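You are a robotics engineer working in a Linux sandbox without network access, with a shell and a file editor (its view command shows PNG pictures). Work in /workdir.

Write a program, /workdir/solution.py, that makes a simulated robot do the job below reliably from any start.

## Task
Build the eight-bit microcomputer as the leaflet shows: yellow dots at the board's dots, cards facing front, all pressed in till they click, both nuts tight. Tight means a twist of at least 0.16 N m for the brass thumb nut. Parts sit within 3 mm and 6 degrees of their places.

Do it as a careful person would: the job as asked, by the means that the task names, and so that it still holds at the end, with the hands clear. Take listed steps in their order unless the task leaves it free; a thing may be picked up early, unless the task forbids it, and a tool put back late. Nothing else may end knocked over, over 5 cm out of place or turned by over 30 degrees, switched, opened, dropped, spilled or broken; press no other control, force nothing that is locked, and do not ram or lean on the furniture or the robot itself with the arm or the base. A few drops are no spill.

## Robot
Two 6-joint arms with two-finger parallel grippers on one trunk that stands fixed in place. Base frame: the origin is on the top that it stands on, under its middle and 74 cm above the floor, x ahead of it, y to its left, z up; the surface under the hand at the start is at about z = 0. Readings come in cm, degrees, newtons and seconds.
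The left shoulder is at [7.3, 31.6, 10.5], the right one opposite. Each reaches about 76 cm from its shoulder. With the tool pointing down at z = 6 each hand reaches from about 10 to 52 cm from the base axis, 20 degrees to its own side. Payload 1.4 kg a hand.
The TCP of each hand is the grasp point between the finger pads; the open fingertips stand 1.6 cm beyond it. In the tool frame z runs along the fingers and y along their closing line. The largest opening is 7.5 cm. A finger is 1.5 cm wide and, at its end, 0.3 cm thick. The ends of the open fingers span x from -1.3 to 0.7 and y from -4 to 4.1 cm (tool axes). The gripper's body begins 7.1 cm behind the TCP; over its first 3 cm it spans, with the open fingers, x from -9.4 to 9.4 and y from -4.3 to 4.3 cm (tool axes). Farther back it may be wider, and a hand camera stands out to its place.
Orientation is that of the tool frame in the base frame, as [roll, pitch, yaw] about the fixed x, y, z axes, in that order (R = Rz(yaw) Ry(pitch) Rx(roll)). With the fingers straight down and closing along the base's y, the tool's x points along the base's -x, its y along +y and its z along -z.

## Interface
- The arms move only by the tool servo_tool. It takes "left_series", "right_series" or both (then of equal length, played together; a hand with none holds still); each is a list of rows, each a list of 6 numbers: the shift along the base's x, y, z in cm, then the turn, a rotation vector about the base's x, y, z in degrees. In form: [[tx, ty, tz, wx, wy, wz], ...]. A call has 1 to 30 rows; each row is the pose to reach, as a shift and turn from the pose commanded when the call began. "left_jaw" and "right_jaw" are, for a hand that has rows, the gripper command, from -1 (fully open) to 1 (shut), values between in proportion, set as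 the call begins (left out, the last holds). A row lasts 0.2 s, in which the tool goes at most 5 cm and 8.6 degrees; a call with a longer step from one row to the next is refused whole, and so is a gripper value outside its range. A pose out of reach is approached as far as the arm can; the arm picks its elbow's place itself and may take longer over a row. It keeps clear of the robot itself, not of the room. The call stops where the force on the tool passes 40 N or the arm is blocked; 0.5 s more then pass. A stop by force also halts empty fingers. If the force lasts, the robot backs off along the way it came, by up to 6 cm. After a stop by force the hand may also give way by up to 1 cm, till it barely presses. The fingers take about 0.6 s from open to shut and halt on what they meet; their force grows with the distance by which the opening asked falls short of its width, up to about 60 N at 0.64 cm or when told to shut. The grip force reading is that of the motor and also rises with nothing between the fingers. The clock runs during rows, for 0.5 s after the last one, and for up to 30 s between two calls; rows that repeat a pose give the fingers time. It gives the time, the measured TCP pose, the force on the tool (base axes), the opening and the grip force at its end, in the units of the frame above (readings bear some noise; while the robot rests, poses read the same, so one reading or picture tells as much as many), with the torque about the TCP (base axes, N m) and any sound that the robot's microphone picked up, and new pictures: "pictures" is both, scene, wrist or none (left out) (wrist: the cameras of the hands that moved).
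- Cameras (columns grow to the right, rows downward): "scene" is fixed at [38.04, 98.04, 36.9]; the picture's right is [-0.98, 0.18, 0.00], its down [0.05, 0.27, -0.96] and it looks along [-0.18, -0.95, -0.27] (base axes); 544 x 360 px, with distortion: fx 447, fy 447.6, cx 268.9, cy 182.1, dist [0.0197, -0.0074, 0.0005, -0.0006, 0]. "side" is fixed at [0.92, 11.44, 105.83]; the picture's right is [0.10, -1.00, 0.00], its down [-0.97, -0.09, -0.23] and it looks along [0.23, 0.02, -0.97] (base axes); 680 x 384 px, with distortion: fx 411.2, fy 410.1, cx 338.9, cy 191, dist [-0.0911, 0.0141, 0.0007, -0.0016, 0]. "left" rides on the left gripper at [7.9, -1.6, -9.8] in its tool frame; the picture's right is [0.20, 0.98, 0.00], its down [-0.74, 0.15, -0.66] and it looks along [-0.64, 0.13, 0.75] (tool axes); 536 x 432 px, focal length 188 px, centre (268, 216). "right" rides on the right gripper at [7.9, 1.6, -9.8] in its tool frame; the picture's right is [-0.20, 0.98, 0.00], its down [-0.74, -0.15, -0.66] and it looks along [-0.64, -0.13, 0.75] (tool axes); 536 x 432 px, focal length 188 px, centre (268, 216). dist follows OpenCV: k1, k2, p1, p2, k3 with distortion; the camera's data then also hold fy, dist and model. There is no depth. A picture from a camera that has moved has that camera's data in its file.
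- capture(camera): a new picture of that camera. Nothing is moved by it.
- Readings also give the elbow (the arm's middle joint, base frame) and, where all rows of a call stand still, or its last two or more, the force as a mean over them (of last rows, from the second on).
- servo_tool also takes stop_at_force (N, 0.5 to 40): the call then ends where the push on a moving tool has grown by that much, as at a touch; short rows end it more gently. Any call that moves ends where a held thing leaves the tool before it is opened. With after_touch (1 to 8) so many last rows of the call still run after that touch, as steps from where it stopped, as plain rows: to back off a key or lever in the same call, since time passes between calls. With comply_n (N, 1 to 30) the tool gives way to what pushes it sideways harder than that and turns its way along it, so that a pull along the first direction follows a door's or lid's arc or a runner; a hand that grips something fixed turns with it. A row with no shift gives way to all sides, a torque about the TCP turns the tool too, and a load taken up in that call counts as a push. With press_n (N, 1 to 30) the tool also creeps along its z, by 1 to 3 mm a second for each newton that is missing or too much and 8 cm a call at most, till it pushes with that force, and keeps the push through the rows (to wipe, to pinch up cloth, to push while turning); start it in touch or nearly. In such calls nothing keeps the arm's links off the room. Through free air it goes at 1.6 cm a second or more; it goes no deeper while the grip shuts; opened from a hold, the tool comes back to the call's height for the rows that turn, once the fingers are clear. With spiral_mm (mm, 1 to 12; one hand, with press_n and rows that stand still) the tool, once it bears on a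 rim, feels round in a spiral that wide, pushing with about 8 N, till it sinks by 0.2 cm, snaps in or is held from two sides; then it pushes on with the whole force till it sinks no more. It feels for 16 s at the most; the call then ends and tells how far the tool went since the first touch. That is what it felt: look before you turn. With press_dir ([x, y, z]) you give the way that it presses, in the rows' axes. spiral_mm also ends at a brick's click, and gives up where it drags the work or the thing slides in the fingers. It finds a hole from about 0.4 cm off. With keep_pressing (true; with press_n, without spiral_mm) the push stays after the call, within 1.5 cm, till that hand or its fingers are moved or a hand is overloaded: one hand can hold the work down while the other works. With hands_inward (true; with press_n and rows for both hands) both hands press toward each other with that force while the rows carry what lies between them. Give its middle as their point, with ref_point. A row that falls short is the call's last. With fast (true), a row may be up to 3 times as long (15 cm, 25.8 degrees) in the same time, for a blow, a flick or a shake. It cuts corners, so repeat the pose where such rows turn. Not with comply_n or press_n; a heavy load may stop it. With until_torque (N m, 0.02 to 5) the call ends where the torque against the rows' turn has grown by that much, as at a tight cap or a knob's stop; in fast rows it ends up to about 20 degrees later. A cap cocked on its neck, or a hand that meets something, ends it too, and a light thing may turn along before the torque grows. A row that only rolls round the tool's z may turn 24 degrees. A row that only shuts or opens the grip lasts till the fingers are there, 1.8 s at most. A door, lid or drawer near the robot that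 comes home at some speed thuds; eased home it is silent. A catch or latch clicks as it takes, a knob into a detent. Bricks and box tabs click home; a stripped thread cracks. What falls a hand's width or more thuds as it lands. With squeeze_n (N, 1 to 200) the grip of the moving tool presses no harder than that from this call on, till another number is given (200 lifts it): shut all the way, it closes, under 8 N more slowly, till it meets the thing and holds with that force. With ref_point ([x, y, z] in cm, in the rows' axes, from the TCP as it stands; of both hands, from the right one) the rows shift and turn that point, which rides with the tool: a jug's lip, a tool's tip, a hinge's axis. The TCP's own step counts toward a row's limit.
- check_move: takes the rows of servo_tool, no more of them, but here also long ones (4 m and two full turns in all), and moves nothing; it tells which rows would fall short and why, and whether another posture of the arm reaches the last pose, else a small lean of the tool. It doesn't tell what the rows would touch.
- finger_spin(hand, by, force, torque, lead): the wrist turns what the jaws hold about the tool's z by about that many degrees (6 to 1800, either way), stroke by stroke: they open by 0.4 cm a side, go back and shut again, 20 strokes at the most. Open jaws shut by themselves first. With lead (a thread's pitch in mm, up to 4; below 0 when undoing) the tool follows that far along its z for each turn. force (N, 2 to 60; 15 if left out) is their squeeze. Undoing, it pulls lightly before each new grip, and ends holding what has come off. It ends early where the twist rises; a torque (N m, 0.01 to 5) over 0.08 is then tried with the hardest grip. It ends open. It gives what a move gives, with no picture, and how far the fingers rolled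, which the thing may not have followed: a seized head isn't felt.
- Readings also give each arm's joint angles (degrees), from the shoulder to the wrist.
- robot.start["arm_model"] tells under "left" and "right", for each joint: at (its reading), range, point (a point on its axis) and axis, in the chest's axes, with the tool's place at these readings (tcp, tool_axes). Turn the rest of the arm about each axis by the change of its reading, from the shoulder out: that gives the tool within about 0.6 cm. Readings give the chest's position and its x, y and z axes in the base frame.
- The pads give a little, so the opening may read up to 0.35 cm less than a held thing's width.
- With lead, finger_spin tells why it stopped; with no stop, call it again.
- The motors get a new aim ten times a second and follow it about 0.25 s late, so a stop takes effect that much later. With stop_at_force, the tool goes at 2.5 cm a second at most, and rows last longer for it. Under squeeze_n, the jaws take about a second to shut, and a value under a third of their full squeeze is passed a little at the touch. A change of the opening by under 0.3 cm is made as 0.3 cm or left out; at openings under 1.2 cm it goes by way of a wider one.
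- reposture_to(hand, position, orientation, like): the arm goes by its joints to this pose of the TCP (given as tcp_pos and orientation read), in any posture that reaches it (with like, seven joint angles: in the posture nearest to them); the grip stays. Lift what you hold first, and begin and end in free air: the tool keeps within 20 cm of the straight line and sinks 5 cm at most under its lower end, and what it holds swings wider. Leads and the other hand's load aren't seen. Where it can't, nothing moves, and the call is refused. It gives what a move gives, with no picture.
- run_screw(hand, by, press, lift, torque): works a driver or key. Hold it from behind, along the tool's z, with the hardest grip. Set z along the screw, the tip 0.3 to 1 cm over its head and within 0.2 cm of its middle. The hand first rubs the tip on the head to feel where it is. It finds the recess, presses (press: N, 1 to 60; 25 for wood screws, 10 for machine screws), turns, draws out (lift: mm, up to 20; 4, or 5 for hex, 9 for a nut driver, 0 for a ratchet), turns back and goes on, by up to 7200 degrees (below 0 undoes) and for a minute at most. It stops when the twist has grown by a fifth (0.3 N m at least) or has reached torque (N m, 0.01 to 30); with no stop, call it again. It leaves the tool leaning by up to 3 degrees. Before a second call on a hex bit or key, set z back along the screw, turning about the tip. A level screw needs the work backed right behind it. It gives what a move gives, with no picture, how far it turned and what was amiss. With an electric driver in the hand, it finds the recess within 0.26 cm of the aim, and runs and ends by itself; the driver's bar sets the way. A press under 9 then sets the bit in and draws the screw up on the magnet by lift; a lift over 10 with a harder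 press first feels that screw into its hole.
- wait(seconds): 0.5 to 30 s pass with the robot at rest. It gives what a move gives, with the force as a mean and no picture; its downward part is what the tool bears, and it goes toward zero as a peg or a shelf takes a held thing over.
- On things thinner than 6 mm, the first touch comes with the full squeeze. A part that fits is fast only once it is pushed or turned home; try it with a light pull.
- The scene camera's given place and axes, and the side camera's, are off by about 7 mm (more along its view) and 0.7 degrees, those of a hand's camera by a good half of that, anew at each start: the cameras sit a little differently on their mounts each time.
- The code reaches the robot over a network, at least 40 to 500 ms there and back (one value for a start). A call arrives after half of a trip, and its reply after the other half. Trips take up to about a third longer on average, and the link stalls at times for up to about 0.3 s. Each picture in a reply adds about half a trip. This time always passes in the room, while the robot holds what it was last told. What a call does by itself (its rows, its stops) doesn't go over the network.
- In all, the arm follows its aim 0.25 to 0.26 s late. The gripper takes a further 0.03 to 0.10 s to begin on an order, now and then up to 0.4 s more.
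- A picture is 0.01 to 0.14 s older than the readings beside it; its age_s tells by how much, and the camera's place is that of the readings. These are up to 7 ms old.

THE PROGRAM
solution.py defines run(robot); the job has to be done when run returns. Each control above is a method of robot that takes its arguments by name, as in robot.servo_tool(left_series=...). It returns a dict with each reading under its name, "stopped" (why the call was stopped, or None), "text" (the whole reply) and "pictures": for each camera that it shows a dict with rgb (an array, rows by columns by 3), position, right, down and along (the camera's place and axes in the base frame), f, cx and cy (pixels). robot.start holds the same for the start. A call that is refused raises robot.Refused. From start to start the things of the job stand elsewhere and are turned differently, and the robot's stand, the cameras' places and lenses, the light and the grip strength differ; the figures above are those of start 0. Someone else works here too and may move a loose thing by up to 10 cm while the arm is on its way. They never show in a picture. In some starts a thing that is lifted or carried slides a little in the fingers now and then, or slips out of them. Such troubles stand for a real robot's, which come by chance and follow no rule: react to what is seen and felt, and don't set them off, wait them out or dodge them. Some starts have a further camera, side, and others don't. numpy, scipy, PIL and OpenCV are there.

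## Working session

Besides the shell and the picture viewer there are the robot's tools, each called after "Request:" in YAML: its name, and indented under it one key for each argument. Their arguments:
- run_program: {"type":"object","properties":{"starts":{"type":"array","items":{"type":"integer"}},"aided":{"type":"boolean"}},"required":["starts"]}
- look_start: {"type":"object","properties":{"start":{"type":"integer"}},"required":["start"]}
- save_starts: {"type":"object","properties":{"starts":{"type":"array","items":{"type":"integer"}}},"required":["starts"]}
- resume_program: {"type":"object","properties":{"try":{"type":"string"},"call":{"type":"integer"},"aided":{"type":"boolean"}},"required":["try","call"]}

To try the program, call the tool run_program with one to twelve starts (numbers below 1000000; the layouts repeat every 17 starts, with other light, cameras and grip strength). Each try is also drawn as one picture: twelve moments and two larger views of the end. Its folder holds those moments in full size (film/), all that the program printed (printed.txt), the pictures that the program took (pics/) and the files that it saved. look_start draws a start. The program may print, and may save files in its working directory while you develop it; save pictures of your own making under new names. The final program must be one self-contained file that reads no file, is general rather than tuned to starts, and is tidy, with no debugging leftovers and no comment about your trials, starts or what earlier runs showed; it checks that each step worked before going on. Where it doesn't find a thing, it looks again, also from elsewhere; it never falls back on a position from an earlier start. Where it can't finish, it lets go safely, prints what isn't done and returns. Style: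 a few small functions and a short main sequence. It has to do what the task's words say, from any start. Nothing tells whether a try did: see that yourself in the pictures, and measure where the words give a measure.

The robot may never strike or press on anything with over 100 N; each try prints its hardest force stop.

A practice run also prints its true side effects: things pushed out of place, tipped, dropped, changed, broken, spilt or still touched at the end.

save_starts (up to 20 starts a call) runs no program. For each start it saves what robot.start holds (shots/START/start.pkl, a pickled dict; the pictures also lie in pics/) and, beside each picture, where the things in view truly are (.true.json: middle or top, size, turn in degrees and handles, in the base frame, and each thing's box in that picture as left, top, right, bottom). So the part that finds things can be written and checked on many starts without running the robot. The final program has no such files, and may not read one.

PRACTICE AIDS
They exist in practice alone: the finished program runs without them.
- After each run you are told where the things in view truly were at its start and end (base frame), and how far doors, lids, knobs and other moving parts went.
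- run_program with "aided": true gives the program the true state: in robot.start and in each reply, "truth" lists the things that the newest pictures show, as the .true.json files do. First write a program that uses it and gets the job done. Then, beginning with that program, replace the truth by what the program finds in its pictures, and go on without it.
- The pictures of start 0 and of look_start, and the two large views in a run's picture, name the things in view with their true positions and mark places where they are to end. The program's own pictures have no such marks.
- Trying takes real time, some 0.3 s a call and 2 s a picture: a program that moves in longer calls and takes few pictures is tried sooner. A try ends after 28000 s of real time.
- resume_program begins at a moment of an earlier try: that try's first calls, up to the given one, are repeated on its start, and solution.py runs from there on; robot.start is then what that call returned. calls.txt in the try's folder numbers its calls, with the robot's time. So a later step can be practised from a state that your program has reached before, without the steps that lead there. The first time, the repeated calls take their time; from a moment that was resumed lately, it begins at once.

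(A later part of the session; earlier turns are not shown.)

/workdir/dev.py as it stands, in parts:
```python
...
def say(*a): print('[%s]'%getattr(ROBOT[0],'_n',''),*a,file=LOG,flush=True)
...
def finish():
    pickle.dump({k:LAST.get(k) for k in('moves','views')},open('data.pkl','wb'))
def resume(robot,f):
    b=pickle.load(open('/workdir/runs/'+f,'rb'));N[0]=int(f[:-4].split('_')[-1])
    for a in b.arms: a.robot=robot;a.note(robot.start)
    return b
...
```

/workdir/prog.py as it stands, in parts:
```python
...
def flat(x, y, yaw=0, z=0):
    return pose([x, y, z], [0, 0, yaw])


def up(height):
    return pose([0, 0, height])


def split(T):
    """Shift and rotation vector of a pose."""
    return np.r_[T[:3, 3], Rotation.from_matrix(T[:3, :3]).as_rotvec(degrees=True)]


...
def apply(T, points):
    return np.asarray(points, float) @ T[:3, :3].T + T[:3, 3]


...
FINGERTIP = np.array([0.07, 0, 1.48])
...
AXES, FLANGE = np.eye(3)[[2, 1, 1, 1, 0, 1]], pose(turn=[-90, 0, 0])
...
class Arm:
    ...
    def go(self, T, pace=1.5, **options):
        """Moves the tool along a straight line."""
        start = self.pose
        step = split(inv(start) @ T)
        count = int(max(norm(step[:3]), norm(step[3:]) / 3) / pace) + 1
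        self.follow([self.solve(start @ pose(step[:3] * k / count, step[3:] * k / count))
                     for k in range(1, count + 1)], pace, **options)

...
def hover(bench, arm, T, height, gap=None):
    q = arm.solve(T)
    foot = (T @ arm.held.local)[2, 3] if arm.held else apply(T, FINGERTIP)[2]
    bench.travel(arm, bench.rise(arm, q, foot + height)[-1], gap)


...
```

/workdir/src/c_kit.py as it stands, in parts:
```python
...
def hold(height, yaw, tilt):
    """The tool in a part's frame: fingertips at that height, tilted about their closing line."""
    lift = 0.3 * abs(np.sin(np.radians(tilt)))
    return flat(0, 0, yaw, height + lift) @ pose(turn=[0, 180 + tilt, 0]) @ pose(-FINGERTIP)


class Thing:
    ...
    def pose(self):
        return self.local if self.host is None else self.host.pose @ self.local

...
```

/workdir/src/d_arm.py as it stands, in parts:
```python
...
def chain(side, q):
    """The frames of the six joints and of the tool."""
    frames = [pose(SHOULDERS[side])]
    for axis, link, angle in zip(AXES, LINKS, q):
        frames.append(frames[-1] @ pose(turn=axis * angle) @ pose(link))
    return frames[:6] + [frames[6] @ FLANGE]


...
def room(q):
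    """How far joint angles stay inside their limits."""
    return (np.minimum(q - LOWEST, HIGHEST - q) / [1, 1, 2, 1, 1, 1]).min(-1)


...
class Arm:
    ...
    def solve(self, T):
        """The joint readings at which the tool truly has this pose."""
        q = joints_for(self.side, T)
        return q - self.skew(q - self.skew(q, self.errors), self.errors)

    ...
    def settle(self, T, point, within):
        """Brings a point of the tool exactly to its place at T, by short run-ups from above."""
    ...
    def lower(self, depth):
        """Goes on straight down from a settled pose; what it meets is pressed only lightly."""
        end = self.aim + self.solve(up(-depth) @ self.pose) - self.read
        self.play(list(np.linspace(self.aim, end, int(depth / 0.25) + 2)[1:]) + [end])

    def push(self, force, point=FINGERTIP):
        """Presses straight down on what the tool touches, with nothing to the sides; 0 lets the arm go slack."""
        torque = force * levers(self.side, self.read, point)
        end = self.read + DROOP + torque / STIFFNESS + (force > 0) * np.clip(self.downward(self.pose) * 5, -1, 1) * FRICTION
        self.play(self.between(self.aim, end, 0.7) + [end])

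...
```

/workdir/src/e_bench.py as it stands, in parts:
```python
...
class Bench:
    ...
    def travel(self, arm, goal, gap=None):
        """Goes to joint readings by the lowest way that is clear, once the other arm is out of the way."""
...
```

```bash
cd /workdir && cat > solution.py <<'EOF'
import sys; sys.path.insert(0,'/workdir')
from dev import *
def run(robot):
  try:
    b=resume(robot,'017_start4/state_308.pkl');a=b.arms[0]
    for yaw,tilt in((0,-25),(0,25),(90,25)):
        T=flat(25 if tilt>0 else 32,33 if tilt>0 else 34,yaw)@hold(0,0,tilt)
        say('room',room(a.solve(T)))
        if room(a.solve(T))<3: continue
        hover(b,a,T,2,0.5);a.settle(up(.6)@T,FINGERTIP,.2);a.lower(1.4);a.push(0);P=a.pose
        for F in(4,8,12,16,20,0):
            a.push(F);q=a.read
            *J,tool=chain(a.side,q);tau=np.array([(X[:3,:3]@ax)@(np.cross((tool[:3,3]-X[:3,3])/100,a.F)+a.M) for X,ax in zip(J,AXES)])
            say(F,'F',a.F,'lag',a.aim-a.read,'tau',tau,'tip',apply(a.pose,FINGERTIP)-apply(P,FINGERTIP),split(a.pose@inv(P))[3:])
        a.go(up(3)@a.pose)
  finally: finish()
EOF
```

```text
(no output)
```

Request:
resume_program:
  try: "017_start4"
  call: 308

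```text
start 4: the program crashed; ended at 803 s after 2 calls; force stops 1, the hardest at 49 N; side effects: eb nut1 is still touched; picture: runs/019_start4/film.png
truly, at the start (base frame, cm): green main board middle [29.9, 17.7, 4.9], turned -83.0 degrees; hold-down bar middle [46.4, 16.1, 0.5], turned -11.0 degrees; white processor chip middle [36.3, -8.7, 0.8], turned -88.0 degrees; black memory chip middle [26.9, -15.8, 0.8], turned -88.0 degrees; black memory chip middle [31.5, -8.5, 0.8], turned -88.0 degrees; grey window chip middle [21.9, -8.8, 0.8], turned -88.0 degrees; purple timer chip middle [31.7, -15.7, 0.8], turned -88.0 degrees; silver clock module middle [36.5, -16.1, 0.9], turned -88.0 degrees; blue relay middle [22.1, -16.0, 1.3], turned -88.0 degrees; red circuit card middle [41.2, 44.2, 3.9], turned -82.0 degrees; yellow circuit card middle [32.9, 42.9, 3.9], turned -82.0 degrees; blue circuit card middle [49.5, 45.4, 3.9], turned -82.0 degrees; white circuit card middle [45.4, 44.8, 3.9], turned -82.0 degrees; black circuit card middle [37.1, 43.5, 3.9], turned -82.0 degrees; brass thumb nut middle [41.3, -15.1, 1.1], turned -88.0 degrees; brass thumb nut middle [41.0, -7.9, 1.1], turned -88.0 degrees
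truly, at the end (base frame, cm): green main board middle [31.5, 23.4, 4.9], turned -116.0 degrees; hold-down bar middle [34.2, 29.0, 8.5], turned -116.0 degrees; white processor chip middle [36.3, -8.7, 0.8], turned -88.0 degrees; black memory chip middle [26.9, -15.8, 0.8], turned -88.0 degrees; black memory chip middle [31.5, -8.5, 0.8], turned -88.0 degrees; grey window chip middle [21.9, -8.8, 0.8], turned -88.0 degrees; purple timer chip middle [31.7, -15.6, 0.8], turned -88.0 degrees; silver clock module middle [36.5, -16.1, 0.9], turned -88.0 degrees; blue relay middle [22.1, -16.0, 1.3], turned -88.0 degrees; red circuit card middle [38.9, 26.7, 4.9], turned -116.0 degrees; yellow circuit card middle [33.0, 43.3, 3.9], turned -82.0 degrees; blue circuit card middle [49.7, 45.5, 3.9], turned -82.0 degrees; white circuit card middle [45.5, 44.9, 3.9], turned -82.0 degrees; black circuit card middle [37.2, 43.8, 3.9], turned -82.0 degrees; brass thumb nut middle [41.3, -15.1, 1.1], turned -88.0 degrees; brass thumb nut middle [26.9, 32.5, 9.7], turned 112.0 degrees
Traceback (most recent call last):
  File "solution.py", line 10, in run
    hover(b,a,T,2,0.5);a.settle(up(.6)@T,FINGERTIP,.2);a.lower(1.4);a.push(0);P=a.pose
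    ~~~~~^^^^^^^^^^^^^
  File "/workdir/prog.py", line 686, in hover
    bench.travel(arm, bench.rise(arm, q, foot + height)[-1], gap)
    ~~~~~~~~~~~~^^^^^^^^^^^^^^^^^^^^^^^^^^^^^^^^^^^^^^^^^^^^^^^^^
  File "/workdir/prog.py", line 614, in travel
    arm.follow(path, gap=gap)
    ~~~~~~~~~~^^^^^^^^^^^^^^^
  File "/workdir/prog.py", line 438, in follow
    self.play(aims[1:] + aims[-1:], **options)
    ~~~~~~~~~^^^^^^^^^^^^^^^^^^^^^^^^^^^^^^^^^
  File "/workdir/prog.py", line 415, in play
    raise Setback("the %s arm was stopped: %s" % (self.side, reply["stopped"]))
prog.Setback: the left arm was stopped: stopped in row 23 (left hand): the force on the tool passed its limit at 49 N (the readings are from after the stop); the commanded pose is now the measured one
```

```bash
cd /workdir && cat runs/019_start4/log.txt | cut -c1-220
```

```text
[1] room 16.784402677478326
[3]   !! stopped in row 23 (left hand): the force on the tool passed its limit at 49 N (the readings are from after the stop); the commanded pose is now the measured one ['stops so far: 1, the hardest at 49 N', 'stopped 
```

```bash
cd /workdir && sed -i 's/hover(b,a,T,2,0.5);/hover(b,a,T,2);a.jaws(.5);/' solution.py
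```

```text
(no output)
```

Request:
resume_program:
  try: "017_start4"
  call: 308

```text
start 4: the program crashed; ended at 876 s after 32 calls; force stops 1, the hardest at 44 N; side effects: eb yellow is still touched; picture: runs/020_start4/film.png
truly, at the start (base frame, cm): green main board middle [29.9, 17.7, 4.9], turned -83.0 degrees; hold-down bar middle [46.4, 16.1, 0.5], turned -11.0 degrees; white processor chip middle [36.3, -8.7, 0.8], turned -88.0 degrees; black memory chip middle [26.9, -15.8, 0.8], turned -88.0 degrees; black memory chip middle [31.5, -8.5, 0.8], turned -88.0 degrees; grey window chip middle [21.9, -8.8, 0.8], turned -88.0 degrees; purple timer chip middle [31.7, -15.7, 0.8], turned -88.0 degrees; silver clock module middle [36.5, -16.1, 0.9], turned -88.0 degrees; blue relay middle [22.1, -16.0, 1.3], turned -88.0 degrees; red circuit card middle [41.2, 44.2, 3.9], turned -82.0 degrees; yellow circuit card middle [32.9, 42.9, 3.9], turned -82.0 degrees; blue circuit card middle [49.5, 45.4, 3.9], turned -82.0 degrees; white circuit card middle [45.4, 44.8, 3.9], turned -82.0 degrees; black circuit card middle [37.1, 43.5, 3.9], turned -82.0 degrees; brass thumb nut middle [41.3, -15.1, 1.1], turned -88.0 degrees; brass thumb nut middle [41.0, -7.9, 1.1], turned -88.0 degrees
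truly, at the end (base frame, cm): green main board middle [29.8, 17.8, 4.9], turned -83.0 degrees; hold-down bar middle [29.1, 24.0, 8.5], turned -83.0 degrees; white processor chip middle [36.3, -8.7, 0.8], turned -88.0 degrees; black memory chip middle [26.9, -15.8, 0.8], turned -88.0 degrees; black memory chip middle [31.5, -8.5, 0.8], turned -88.0 degrees; grey window chip middle [21.9, -8.8, 0.8], turned -88.0 degrees; purple timer chip middle [31.7, -15.6, 0.8], turned -88.0 degrees; silver clock module middle [36.5, -16.1, 0.9], turned -88.0 degrees; blue relay middle [22.1, -16.0, 1.3], turned -88.0 degrees; red circuit card middle [34.2, 24.6, 4.9], turned -82.0 degrees; yellow circuit card middle [25.7, 49.7, 3.9], turned -101.0 degrees; blue circuit card middle [41.7, 46.4, 3.9], turned -101.0 degrees; white circuit card middle [37.6, 47.2, 3.9], turned -101.0 degrees; black circuit card middle [29.4, 49.0, 3.9], turned -101.0 degrees; brass thumb nut middle [41.3, -15.1, 1.1], turned -88.0 degrees; brass thumb nut middle [20.9, 22.9, 9.7], turned -169.0 degrees
Traceback (most recent call last):
  File "solution.py", line 10, in run
    hover(b,a,T,2);a.jaws(.5);a.settle(up(.6)@T,FINGERTIP,.2);a.lower(1.4);a.push(0);P=a.pose
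                              ~~~~~~~~^^^^^^^^^^^^^^^^^^^^^^^
  File "/workdir/dev.py", line 11, in <lambda>
    setattr(cls,name,lambda *a,**k:f(old,*a,**k));return f
                                   ~^^^^^^^^^^^^
  File "/workdir/dev.py", line 43, in _
    n=s.robot._n;r=old(s,T,point,*a,**k);say(' settle',s.robot._n-n,apply(s.pose,point)-apply(T,point),split(inv(T)@s.pose)[3:],'bias',s.bias);return r
                   ~~~^^^^^^^^^^^^^^^^^^
  File "/workdir/prog.py", line 463, in settle
    self.play(self.between(self.aim, back, 2) + list(np.linspace(back, end, 5)) + [end])
    ~~~~~~~~~^^^^^^^^^^^^^^^^^^^^^^^^^^^^^^^^^^^^^^^^^^^^^^^^^^^^^^^^^^^^^^^^^^^^^^^^^^^
  File "/workdir/prog.py", line 415, in play
    raise Setback("the %s arm was stopped: %s" % (self.side, reply["stopped"]))
prog.Setback: the left arm was stopped: stopped in row 7 (left hand): the force on the tool passed its limit at 44 N (the readings are from after the stop); the commanded pose is now the measured one
```

```bash
cd /workdir && cat runs/020_start4/log.txt | cut -c1-220
```

```text
[1] room 16.784402677478326
[6]  settle 1 [-0.1   0.03 -0.14] [ 0.41  0.65 -0.4 ] bias [0.09 0.58 0.48 0.12 0.32 0.33]
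[9] 4 F [-1.7 -1.3  8.9] lag [-0.03  1.98  1.11  0.42 -0.13  0.09] tau [-0.28 -1.81 -1.74  0.06  0.13  0.01] tip [-0.04  0.01 -0.04] [-0.01  0.1   0.1 ]
[10] 8 F [-3.1 -1.7 15. ] lag [ 0.03  2.54  2.03  1.58 -0.31  0.06] tau [-0.29 -3.18 -3.02  0.    0.18 -0.02] tip [-0.08  0.   -0.09] [-0.02  0.3   0.1 ]
[11] 12 F [-3.  -1.  18.2] lag [ 0.04  3.07  2.77  2.78 -0.44  0.08] tau [-0.12 -3.89 -3.93 -0.17  0.1  -0.01] tip [-0.17 -0.02 -0.22] [-0.03  0.7   0.1 ]
[12] 16 F [-1.8 -0.4 21. ] lag [ 0.16  3.78  3.46  4.01 -0.61  0.13] tau [-0.03 -4.61 -5.09 -0.57  0.09 -0.  ] tip [-0.25 -0.09 -0.35] [-0.05  1.    0.  ]
[13] 20 F [-3.1 -0.2 24.6] lag [-0.14  4.56  4.08  4.86 -0.86  0.05] tau [ 0.04 -5.37 -5.68 -0.51  0.01  0.07] tip [-0.5  -0.08 -0.52] [-0.16  1.49  0.07]
[14] 0 F [-2.9 -1.3  4.6] lag [ 0.    0.79 -0.13  0.09 -0.12 -0.01] tau [-0.19 -0.85 -0.27  0.43  0.07 -0.02] tip [-0.02 -0.03  0.02] [-0.01  0.1   0.  ]
[15] room 17.603851542154032
[19]  settle 2 [ 0.02 -0.09 -0.05] [-0.09 -0.02 -0.1 ] bias [-0.17  0.11  0.44 -0.24  0.33 -0.03]
[22] 4 F [-0.9 -0.8  9.3] lag [-0.03  1.71  0.55 -4.2   0.24 -0.04] tau [-0.15 -1.62 -0.41  1.46 -0.   -0.01] tip [ 0.06  0.02 -0.08] [ 0.  -0.1 -0. ]
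[23] 8 F [ 0.8 -0.1 12.9] lag [ 0.04  2.24  0.68 -7.52  0.44 -0.01] tau [-0.11 -2.36 -1.2   1.67 -0.13  0.05] tip [ 0.18  0.01 -0.2 ] [ 0.01 -0.4  -0.  ]
[24] 12 F [ 0.9 -0.4 16.4] lag [  0.01   2.76   0.89 -11.23   0.69  -0.05] tau [-0.13 -2.94 -1.43  2.21 -0.08  0.01] tip [ 0.23  0.   -0.24] [ 0.01 -0.5  -0.  ]
[25] 16 F [-1.   0.1 21.2] lag [  0.18   3.17   1.16 -14.82   0.9   -0.  ] tau [ 0.02 -3.83 -1.36  3.07 -0.2   0.06] tip [ 0.27 -0.07 -0.26] [ 0.01 -0.49 -0.1 ]
[26] 20 F [-1.5 -0.4 24.7] lag [ -0.11   3.73   1.24 -18.19   1.15  -0.1 ] tau [-0.05 -4.32 -1.34  3.76 -0.21  0.01] tip [ 0.31 -0.03 -0.3 ] [ 0.01 -0.59 -0.  ]
[27] 0 F [-1.5 -0.5  1.4] lag [ 0.01  0.21 -0.6  -0.96  0.14  0.02] tau [-0.03 -0.16  0.37  0.46  0.02 -0.04] tip [-0.01 -0.02 -0.04] [ 0.08  0.1  -0.04]
[28] room 21.35485803971659
[33]   !! stopped in row 7 (left hand): the force on the tool passed its limit at 44 N (the readings are from after the stop); the commanded pose is now the measured one ['stops so far: 1, the hardest at 44 N', 'stopped 
```

```bash
cd /workdir
for d in runs/0*; do echo $d $(ls $d/pics 2>/dev/null | wc -l) $(du -sh $d | cut -f1); done; df -h /workdir | tail -1; cat mont.py; ls runs/010_start4/pics | head -30
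```

```text
runs/002_start0 24 7.7M
runs/003_start0 28 15M
runs/004_start0 58 30M
runs/005_start0 232 116M
runs/006_start0 34 18M
runs/007_start1 8 6.0M
runs/008_start1 60 24M
runs/009_start1 42 15M
runs/010_start4 52 36M
runs/011_start4 10 15M
runs/012_start4 60 28M
runs/013_start4 38 39M
runs/014_start4 2 6.3M
runs/015_start4 22 29M
runs/016_start4 38 66M
runs/017_start4 58 73M
runs/018_start4 36 27M
runs/019_start4 0 3.8M
runs/020_start4 0 3.8M
/dev/vda        252G  2.2G   80G   3% /
import sys,cv2,numpy as np
# usage: mont.py out cols scale [rot] files...
out,cols,sc=sys.argv[1],int(sys.argv[2]),float(sys.argv[3])
fs=sys.argv[4:]
rot=False
if fs[0]=='rot': rot=True; fs=fs[1:]
crop=None
if fs[0].startswith('crop='): crop=[int(a) for a in fs[0][5:].split(',')]; fs=fs[1:]
ims=[]
for f in fs:
    im=cv2.imread(f)
    if crop: im=im[crop[1]:crop[3],crop[0]:crop[2]]
    if rot: im=im[::-1,::-1]
    im=cv2.resize(im,None,fx=sc,fy=sc,interpolation=cv2.INTER_CUBIC if sc>=1 else cv2.INTER_AREA)
    cv2.putText(im,f.split('/')[-1][:-4],(3,14),0,0.45,(0,255,255),1)
    ims.append(im)
H=max(i.shape[0] for i in ims);W=max(i.shape[1] for i in ims)
ims=[cv2.copyMakeBorder(i,0,H-i.shape[0],0,W-i.shape[1],cv2.BORDER_CONSTANT) for i in ims]
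while len(ims)%cols: ims.append(np.zeros_like(ims[0]))
cv2.imwrite(out,np.vstack([np.hstack(ims[i:i+cols]) for i in range(0,len(ims),cols)]))
000_left.json
000_left.png
000_right.json
000_right.png
000_scene.json
000_scene.png
000_side.json
000_side.png
005_right.json
005_right.png
007_right.json
007_right.png
010_right.json
010_right.png
012_right.json
012_right.png
019_left.json
019_left.png
021_left.json
021_left.png
024_left.json
024_left.png
027_left.json
027_left.png
029_left.json
029_left.png
032_left.json
032_left.png
034_left.json
034_left.png
```

```bash
cd /workdir && P=runs/010_start4/pics; python mont.py v/m.png 3 1 rot crop=0,0,536,300 $P/005_right.png $P/007_right.png $P/010_right.png $P/012_right.png $P/019_left.png $P/021_left.png $P/024_left.png $P/027_left.png $P/029_left.png
```

```text
(no output)
```

View /workdir/v/m.png

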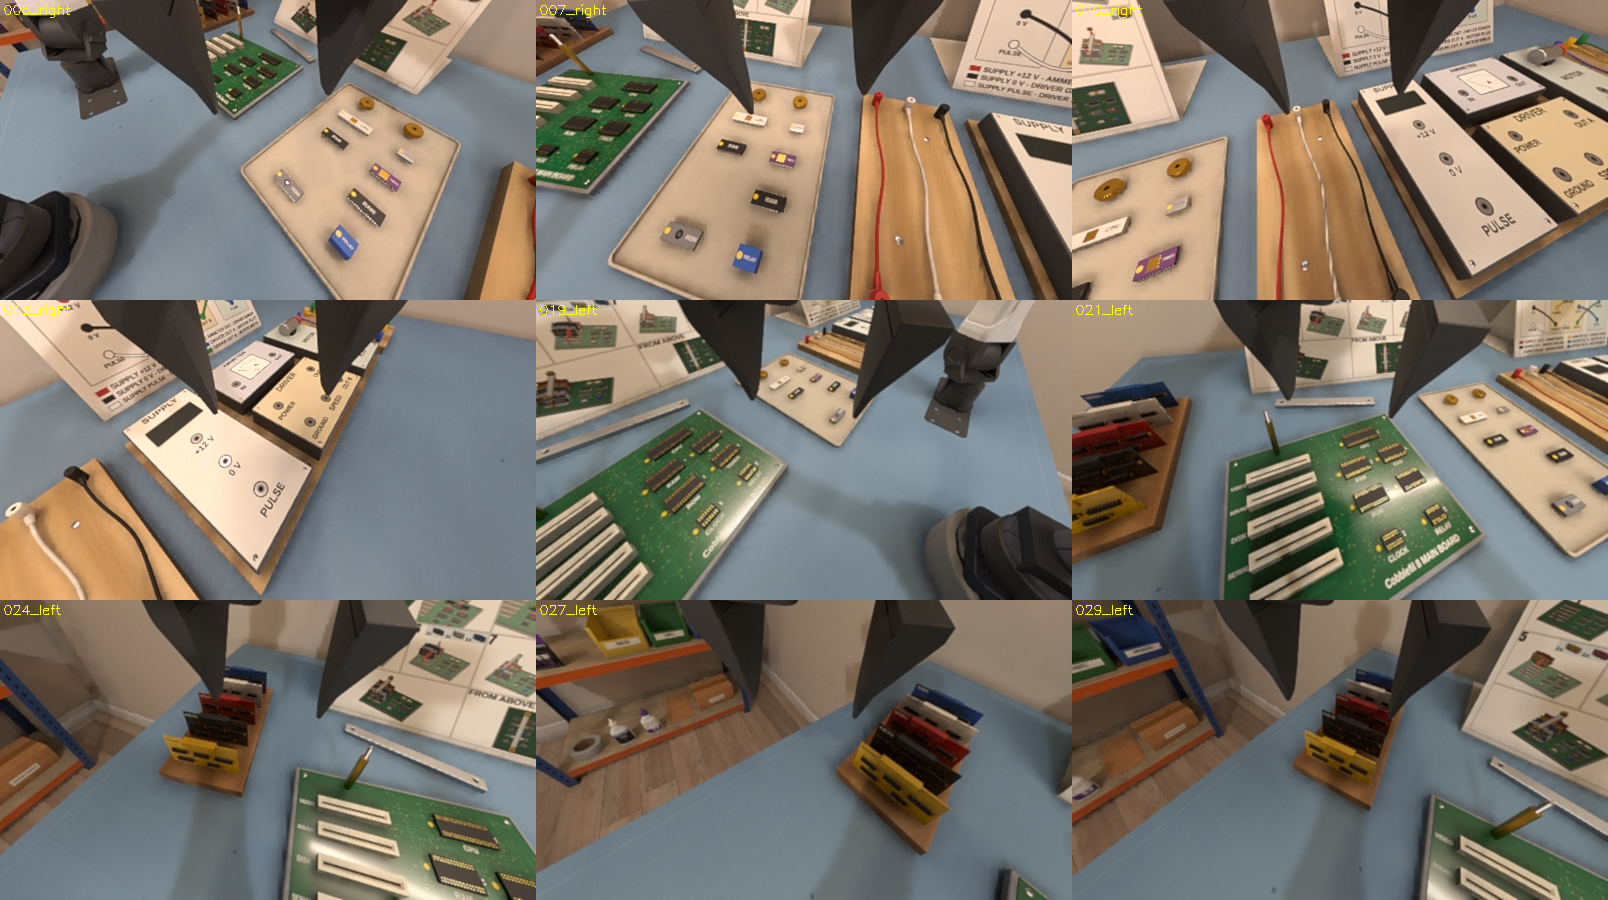

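```bash
cd /workdir && ls runs/015_start4/pics runs/012_start4/pics | grep png | tr '\n' ' '; python mont.py v/m.png 3 2.2 rot crop=150,40,390,240 $(ls runs/015_start4/pics/*left.png | tail -9)
```

```text
068_left.png 069_left.png 073_left.png 074_left.png 077_left.png 078_left.png 083_left.png 084_left.png 088_left.png 089_left.png 091_left.png 092_left.png 096_left.png 097_left.png 101_left.png 102_left.png 104_left.png 105_left.png 109_left.png 110_left.png 114_left.png 115_left.png 117_left.png 118_left.png 123_left.png 124_left.png 128_left.png 129_left.png 131_left.png 132_left.png 129_left.png 134_right.png 142_left.png 144_left.png 147_left.png 157_left.png 158_left.png 163_left.png 164_left.png 173_left.png 174_left.png 
```

View /workdir/v/m.png

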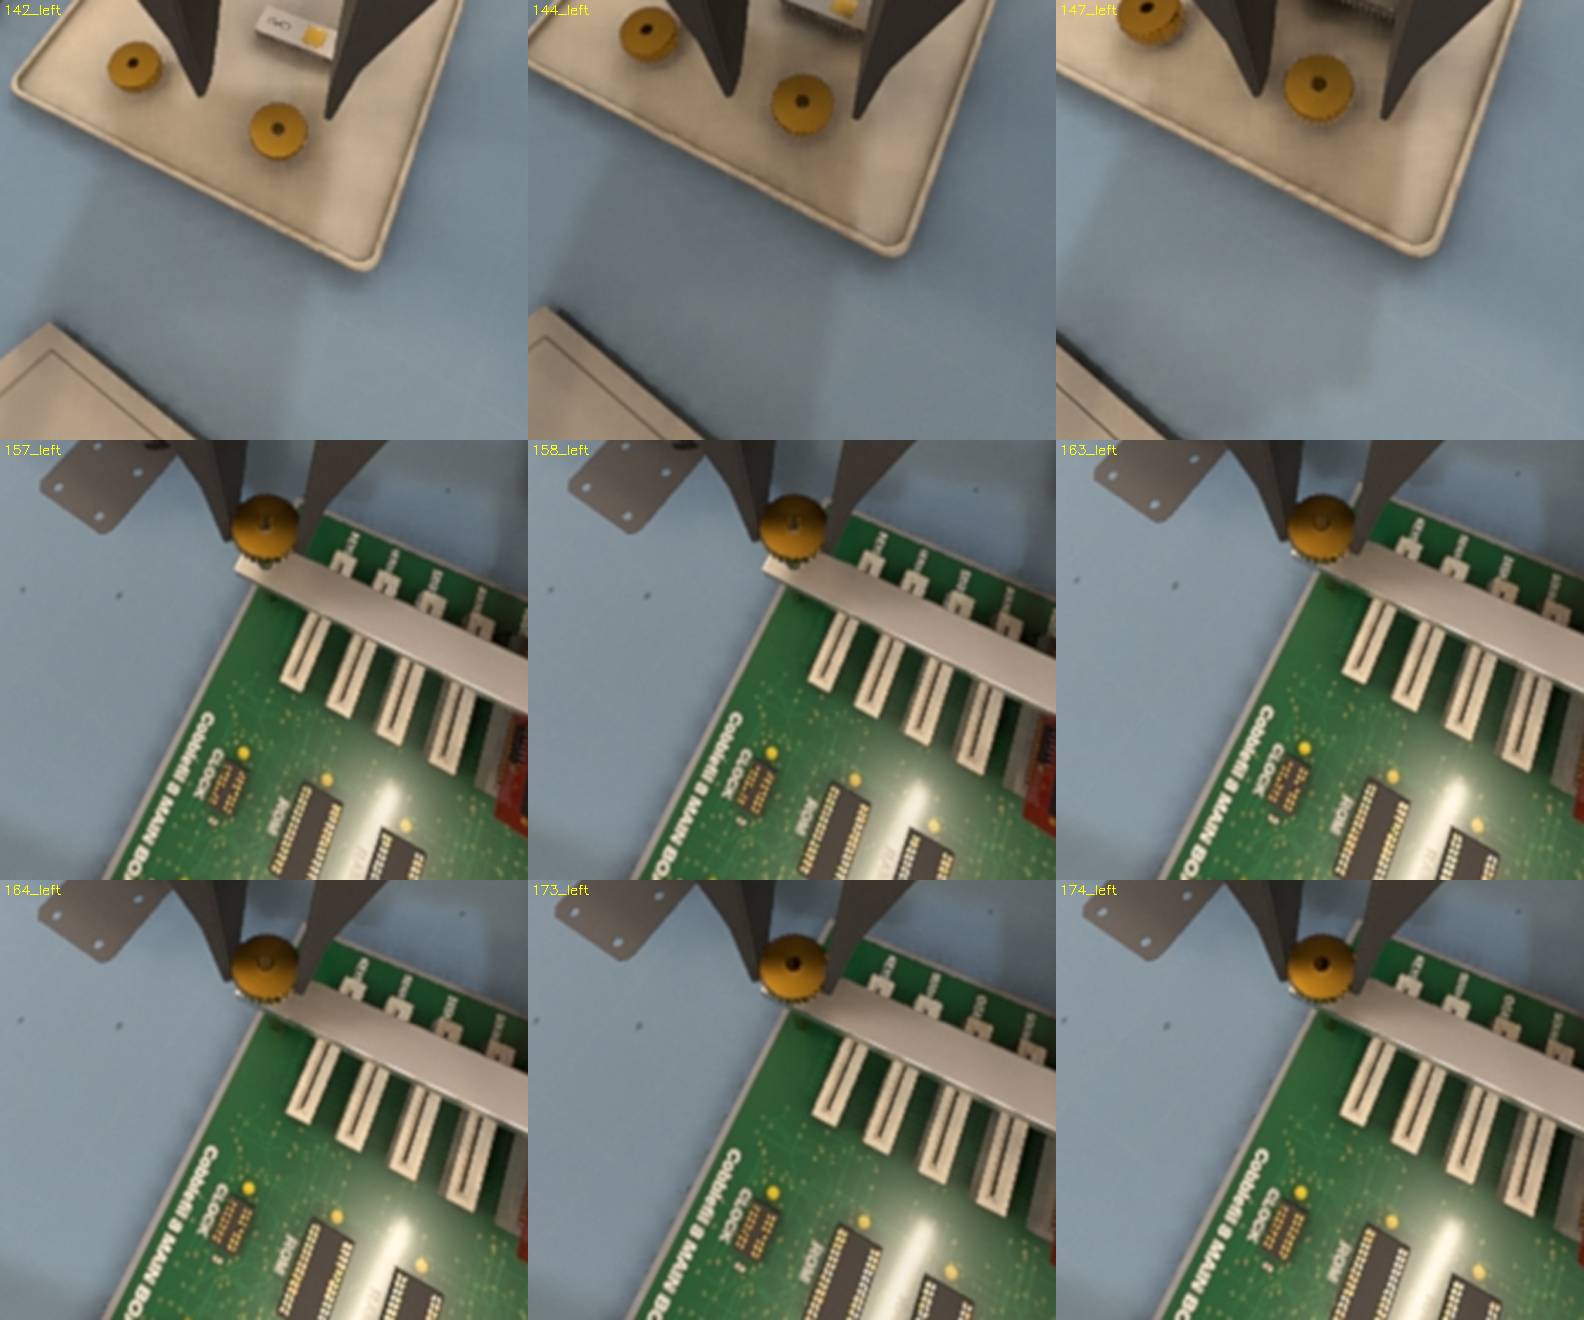

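```bash
cd /workdir && ls runs/010_start4/pics | grep png | tr '\n' ' '; P=runs/010_start4/pics; python mont.py v/m.png 2 2 rot crop=60,0,476,262 $P/027_left.png $P/029_left.png $P/032_left.png $P/034_left.png; grep -n "def \|dims\|BP" trk.py | head -30; cat ba3.py | head -40
```

```text
000_left.png 000_right.png 000_scene.png 000_side.png 005_right.png 007_right.png 010_right.png 012_right.png 019_left.png 021_left.png 024_left.png 027_left.png 029_left.png 032_left.png 034_left.png 038_left.png 042_left.png 045_left.png 050_left.png 054_left.png 058_left.png 069_left.png 070_left.png 080_left.png 081_left.png 086_left.png 4:def pose(p=(0,0,0), turn=(0,0,0)):
6:def apply(T,X): return np.asarray(X,float)@T[:3,:3].T+T[:3,3]
7:def split(T): return np.r_[T[:3,3],Rot.from_matrix(T[:3,:3]).as_rotvec(degrees=True)]
9:def unit(v): return v/(np.linalg.norm(v,axis=-1,keepdims=True)+1e-9)
10:def cam_pose(p):
12:def pixels(X): return X[...,:2]/np.maximum(X[...,2:],0.5)*F+CENTRE
13:def prism(ring,z0,z1,colour):
15:def box(x,y,lx,ly,z0,z1,colour):
17:def disc(x,y,r,z0,z1,colour,n=12,a0=0):
21:    def __init__(s,solids,step=0.3,counts=None):
37:    def cast(s,eye,dirs):
43:    def edges(s,T,ground,crease=True):
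58:def sample(img,uv):
60:def measure(img,T,P,out,a,b,reach):
74:def jac(T,P,n):
77:def fit(img,model,T,ground,hidden=None,reaches=(6,4,3,2,1.5,1,1),sigma=(3,3,3,10,10,10)):
89:def draw(rgb,model,T,info=None,z=3,ground=(0,0,255),crop=None):
99:def board_solids(p):
110:BP=dict(h0=.8,h1=.96,lx=25,ly=18.6,sx=-6.3,sy=0,sp=2.7,sl=7.8,sw=1.1,sh=2.0,gl=6.5,gw=.2,kh=1.4,dr=.3,px=-6.3,py0=8.2,py1=-8.2,pr=.4,ph=8.0,tr=.25,th=9.8,pa=0.)
112:    BP.update({'x%d'%k:x,'y%d'%k:y,'l%d'%k:l,'w%d'%k:w,'d%d'%k:x-l/2-.6})
113:def coarse(img,model,T,ground,span=36):
126:def bundle(fn,par,free,views,ground,rounds=(3,2,2,1.5,1.2,1,1),step=.3,pose_sigma=(3,3,3,10,10,10),verbose=True):
143:def board_solids(p):
154:BP=dict(hb=.1,h0=.76,h1=.96,lx=24.7,ly=18.4,sx=-6.2,sp=2.6,sl=7.7,sw=1.2,sh=2.16,gw=.42,kh=1.38,dr=.26,px=-6.2,py=8.2,pr=.42,ph=7.9,tr=.22,th=9.6,pa=0.)
156:    BP.update({'x%d'%k:x,'y%d'%k:y,'l%d'%k:l,'w%d'%k:w,'d%d'%k:x-l/2-.52,'n%d'%k:n,'g%d'%k:g})
157:BP.update(y0=6.2,y1=2.2,y2=2.2,y3=-1.8,y4=-1.8,y5=-6,y6=-6,hb=.68,h0=.72,lx=24.55,ly=18.35,sl=7.65,sw=1.21,sh=2.17,gw=.38,ph=7.6,tr=.2,th=9.5,pa=-.52,w5=1.33,w6=1.57,dr=.255)
158:BP.update(d0=2.58,d1=.59,d2=6.39,d3=.59,d4=6.65,d5=1.45,d6=7.25)
from lib import *
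from trk import *
par,V=pickle.load(open('ba_out2.pkl','rb'))
views=[[r.astype(np.float32),T,None] for r,T in V]
free=['lx','ly','sx','sl','sw','sh','kh','px','py','ph','y0','y1','y2','y3','y4','y5','y6','x0','x2','x4','x6','h0','d0','d1','d6']
par=bundle(board_solids,BP,free,views,TABLE,rounds=(2,1.5,1,1,1),verbose=False)
print({k:round(par[k],3) for k in free})
L=pickle.load(open('runs/005_start0/left_log.pkl','rb'))
M=Model(board_solids(BP));B=pose([38.1,14.7,0],[0,0,-89]);out=[]
for l in L[:102]:
    p=l['pic'];img=p['rgb'].astype(np.float32);T=pose([-.9,-.8,-.5],[-3.9,1.2,-.8]);T=inv(T)@inv(cam_pose(p))@B
    T=coarse(img,M,T,TABLE)
    T,info=fit(img,M,T,TABLE,reaches=(8,6,4,4,3,3,2,2,1.5,1,1))
    l=dict(l,T=T,qual=info['q'],C=cam_pose(p));del l['pic'];out.append(l)
pickle.dump(out,open('sweep.pkl','wb'))
print([round(l['qual'],2) for l in out])
```

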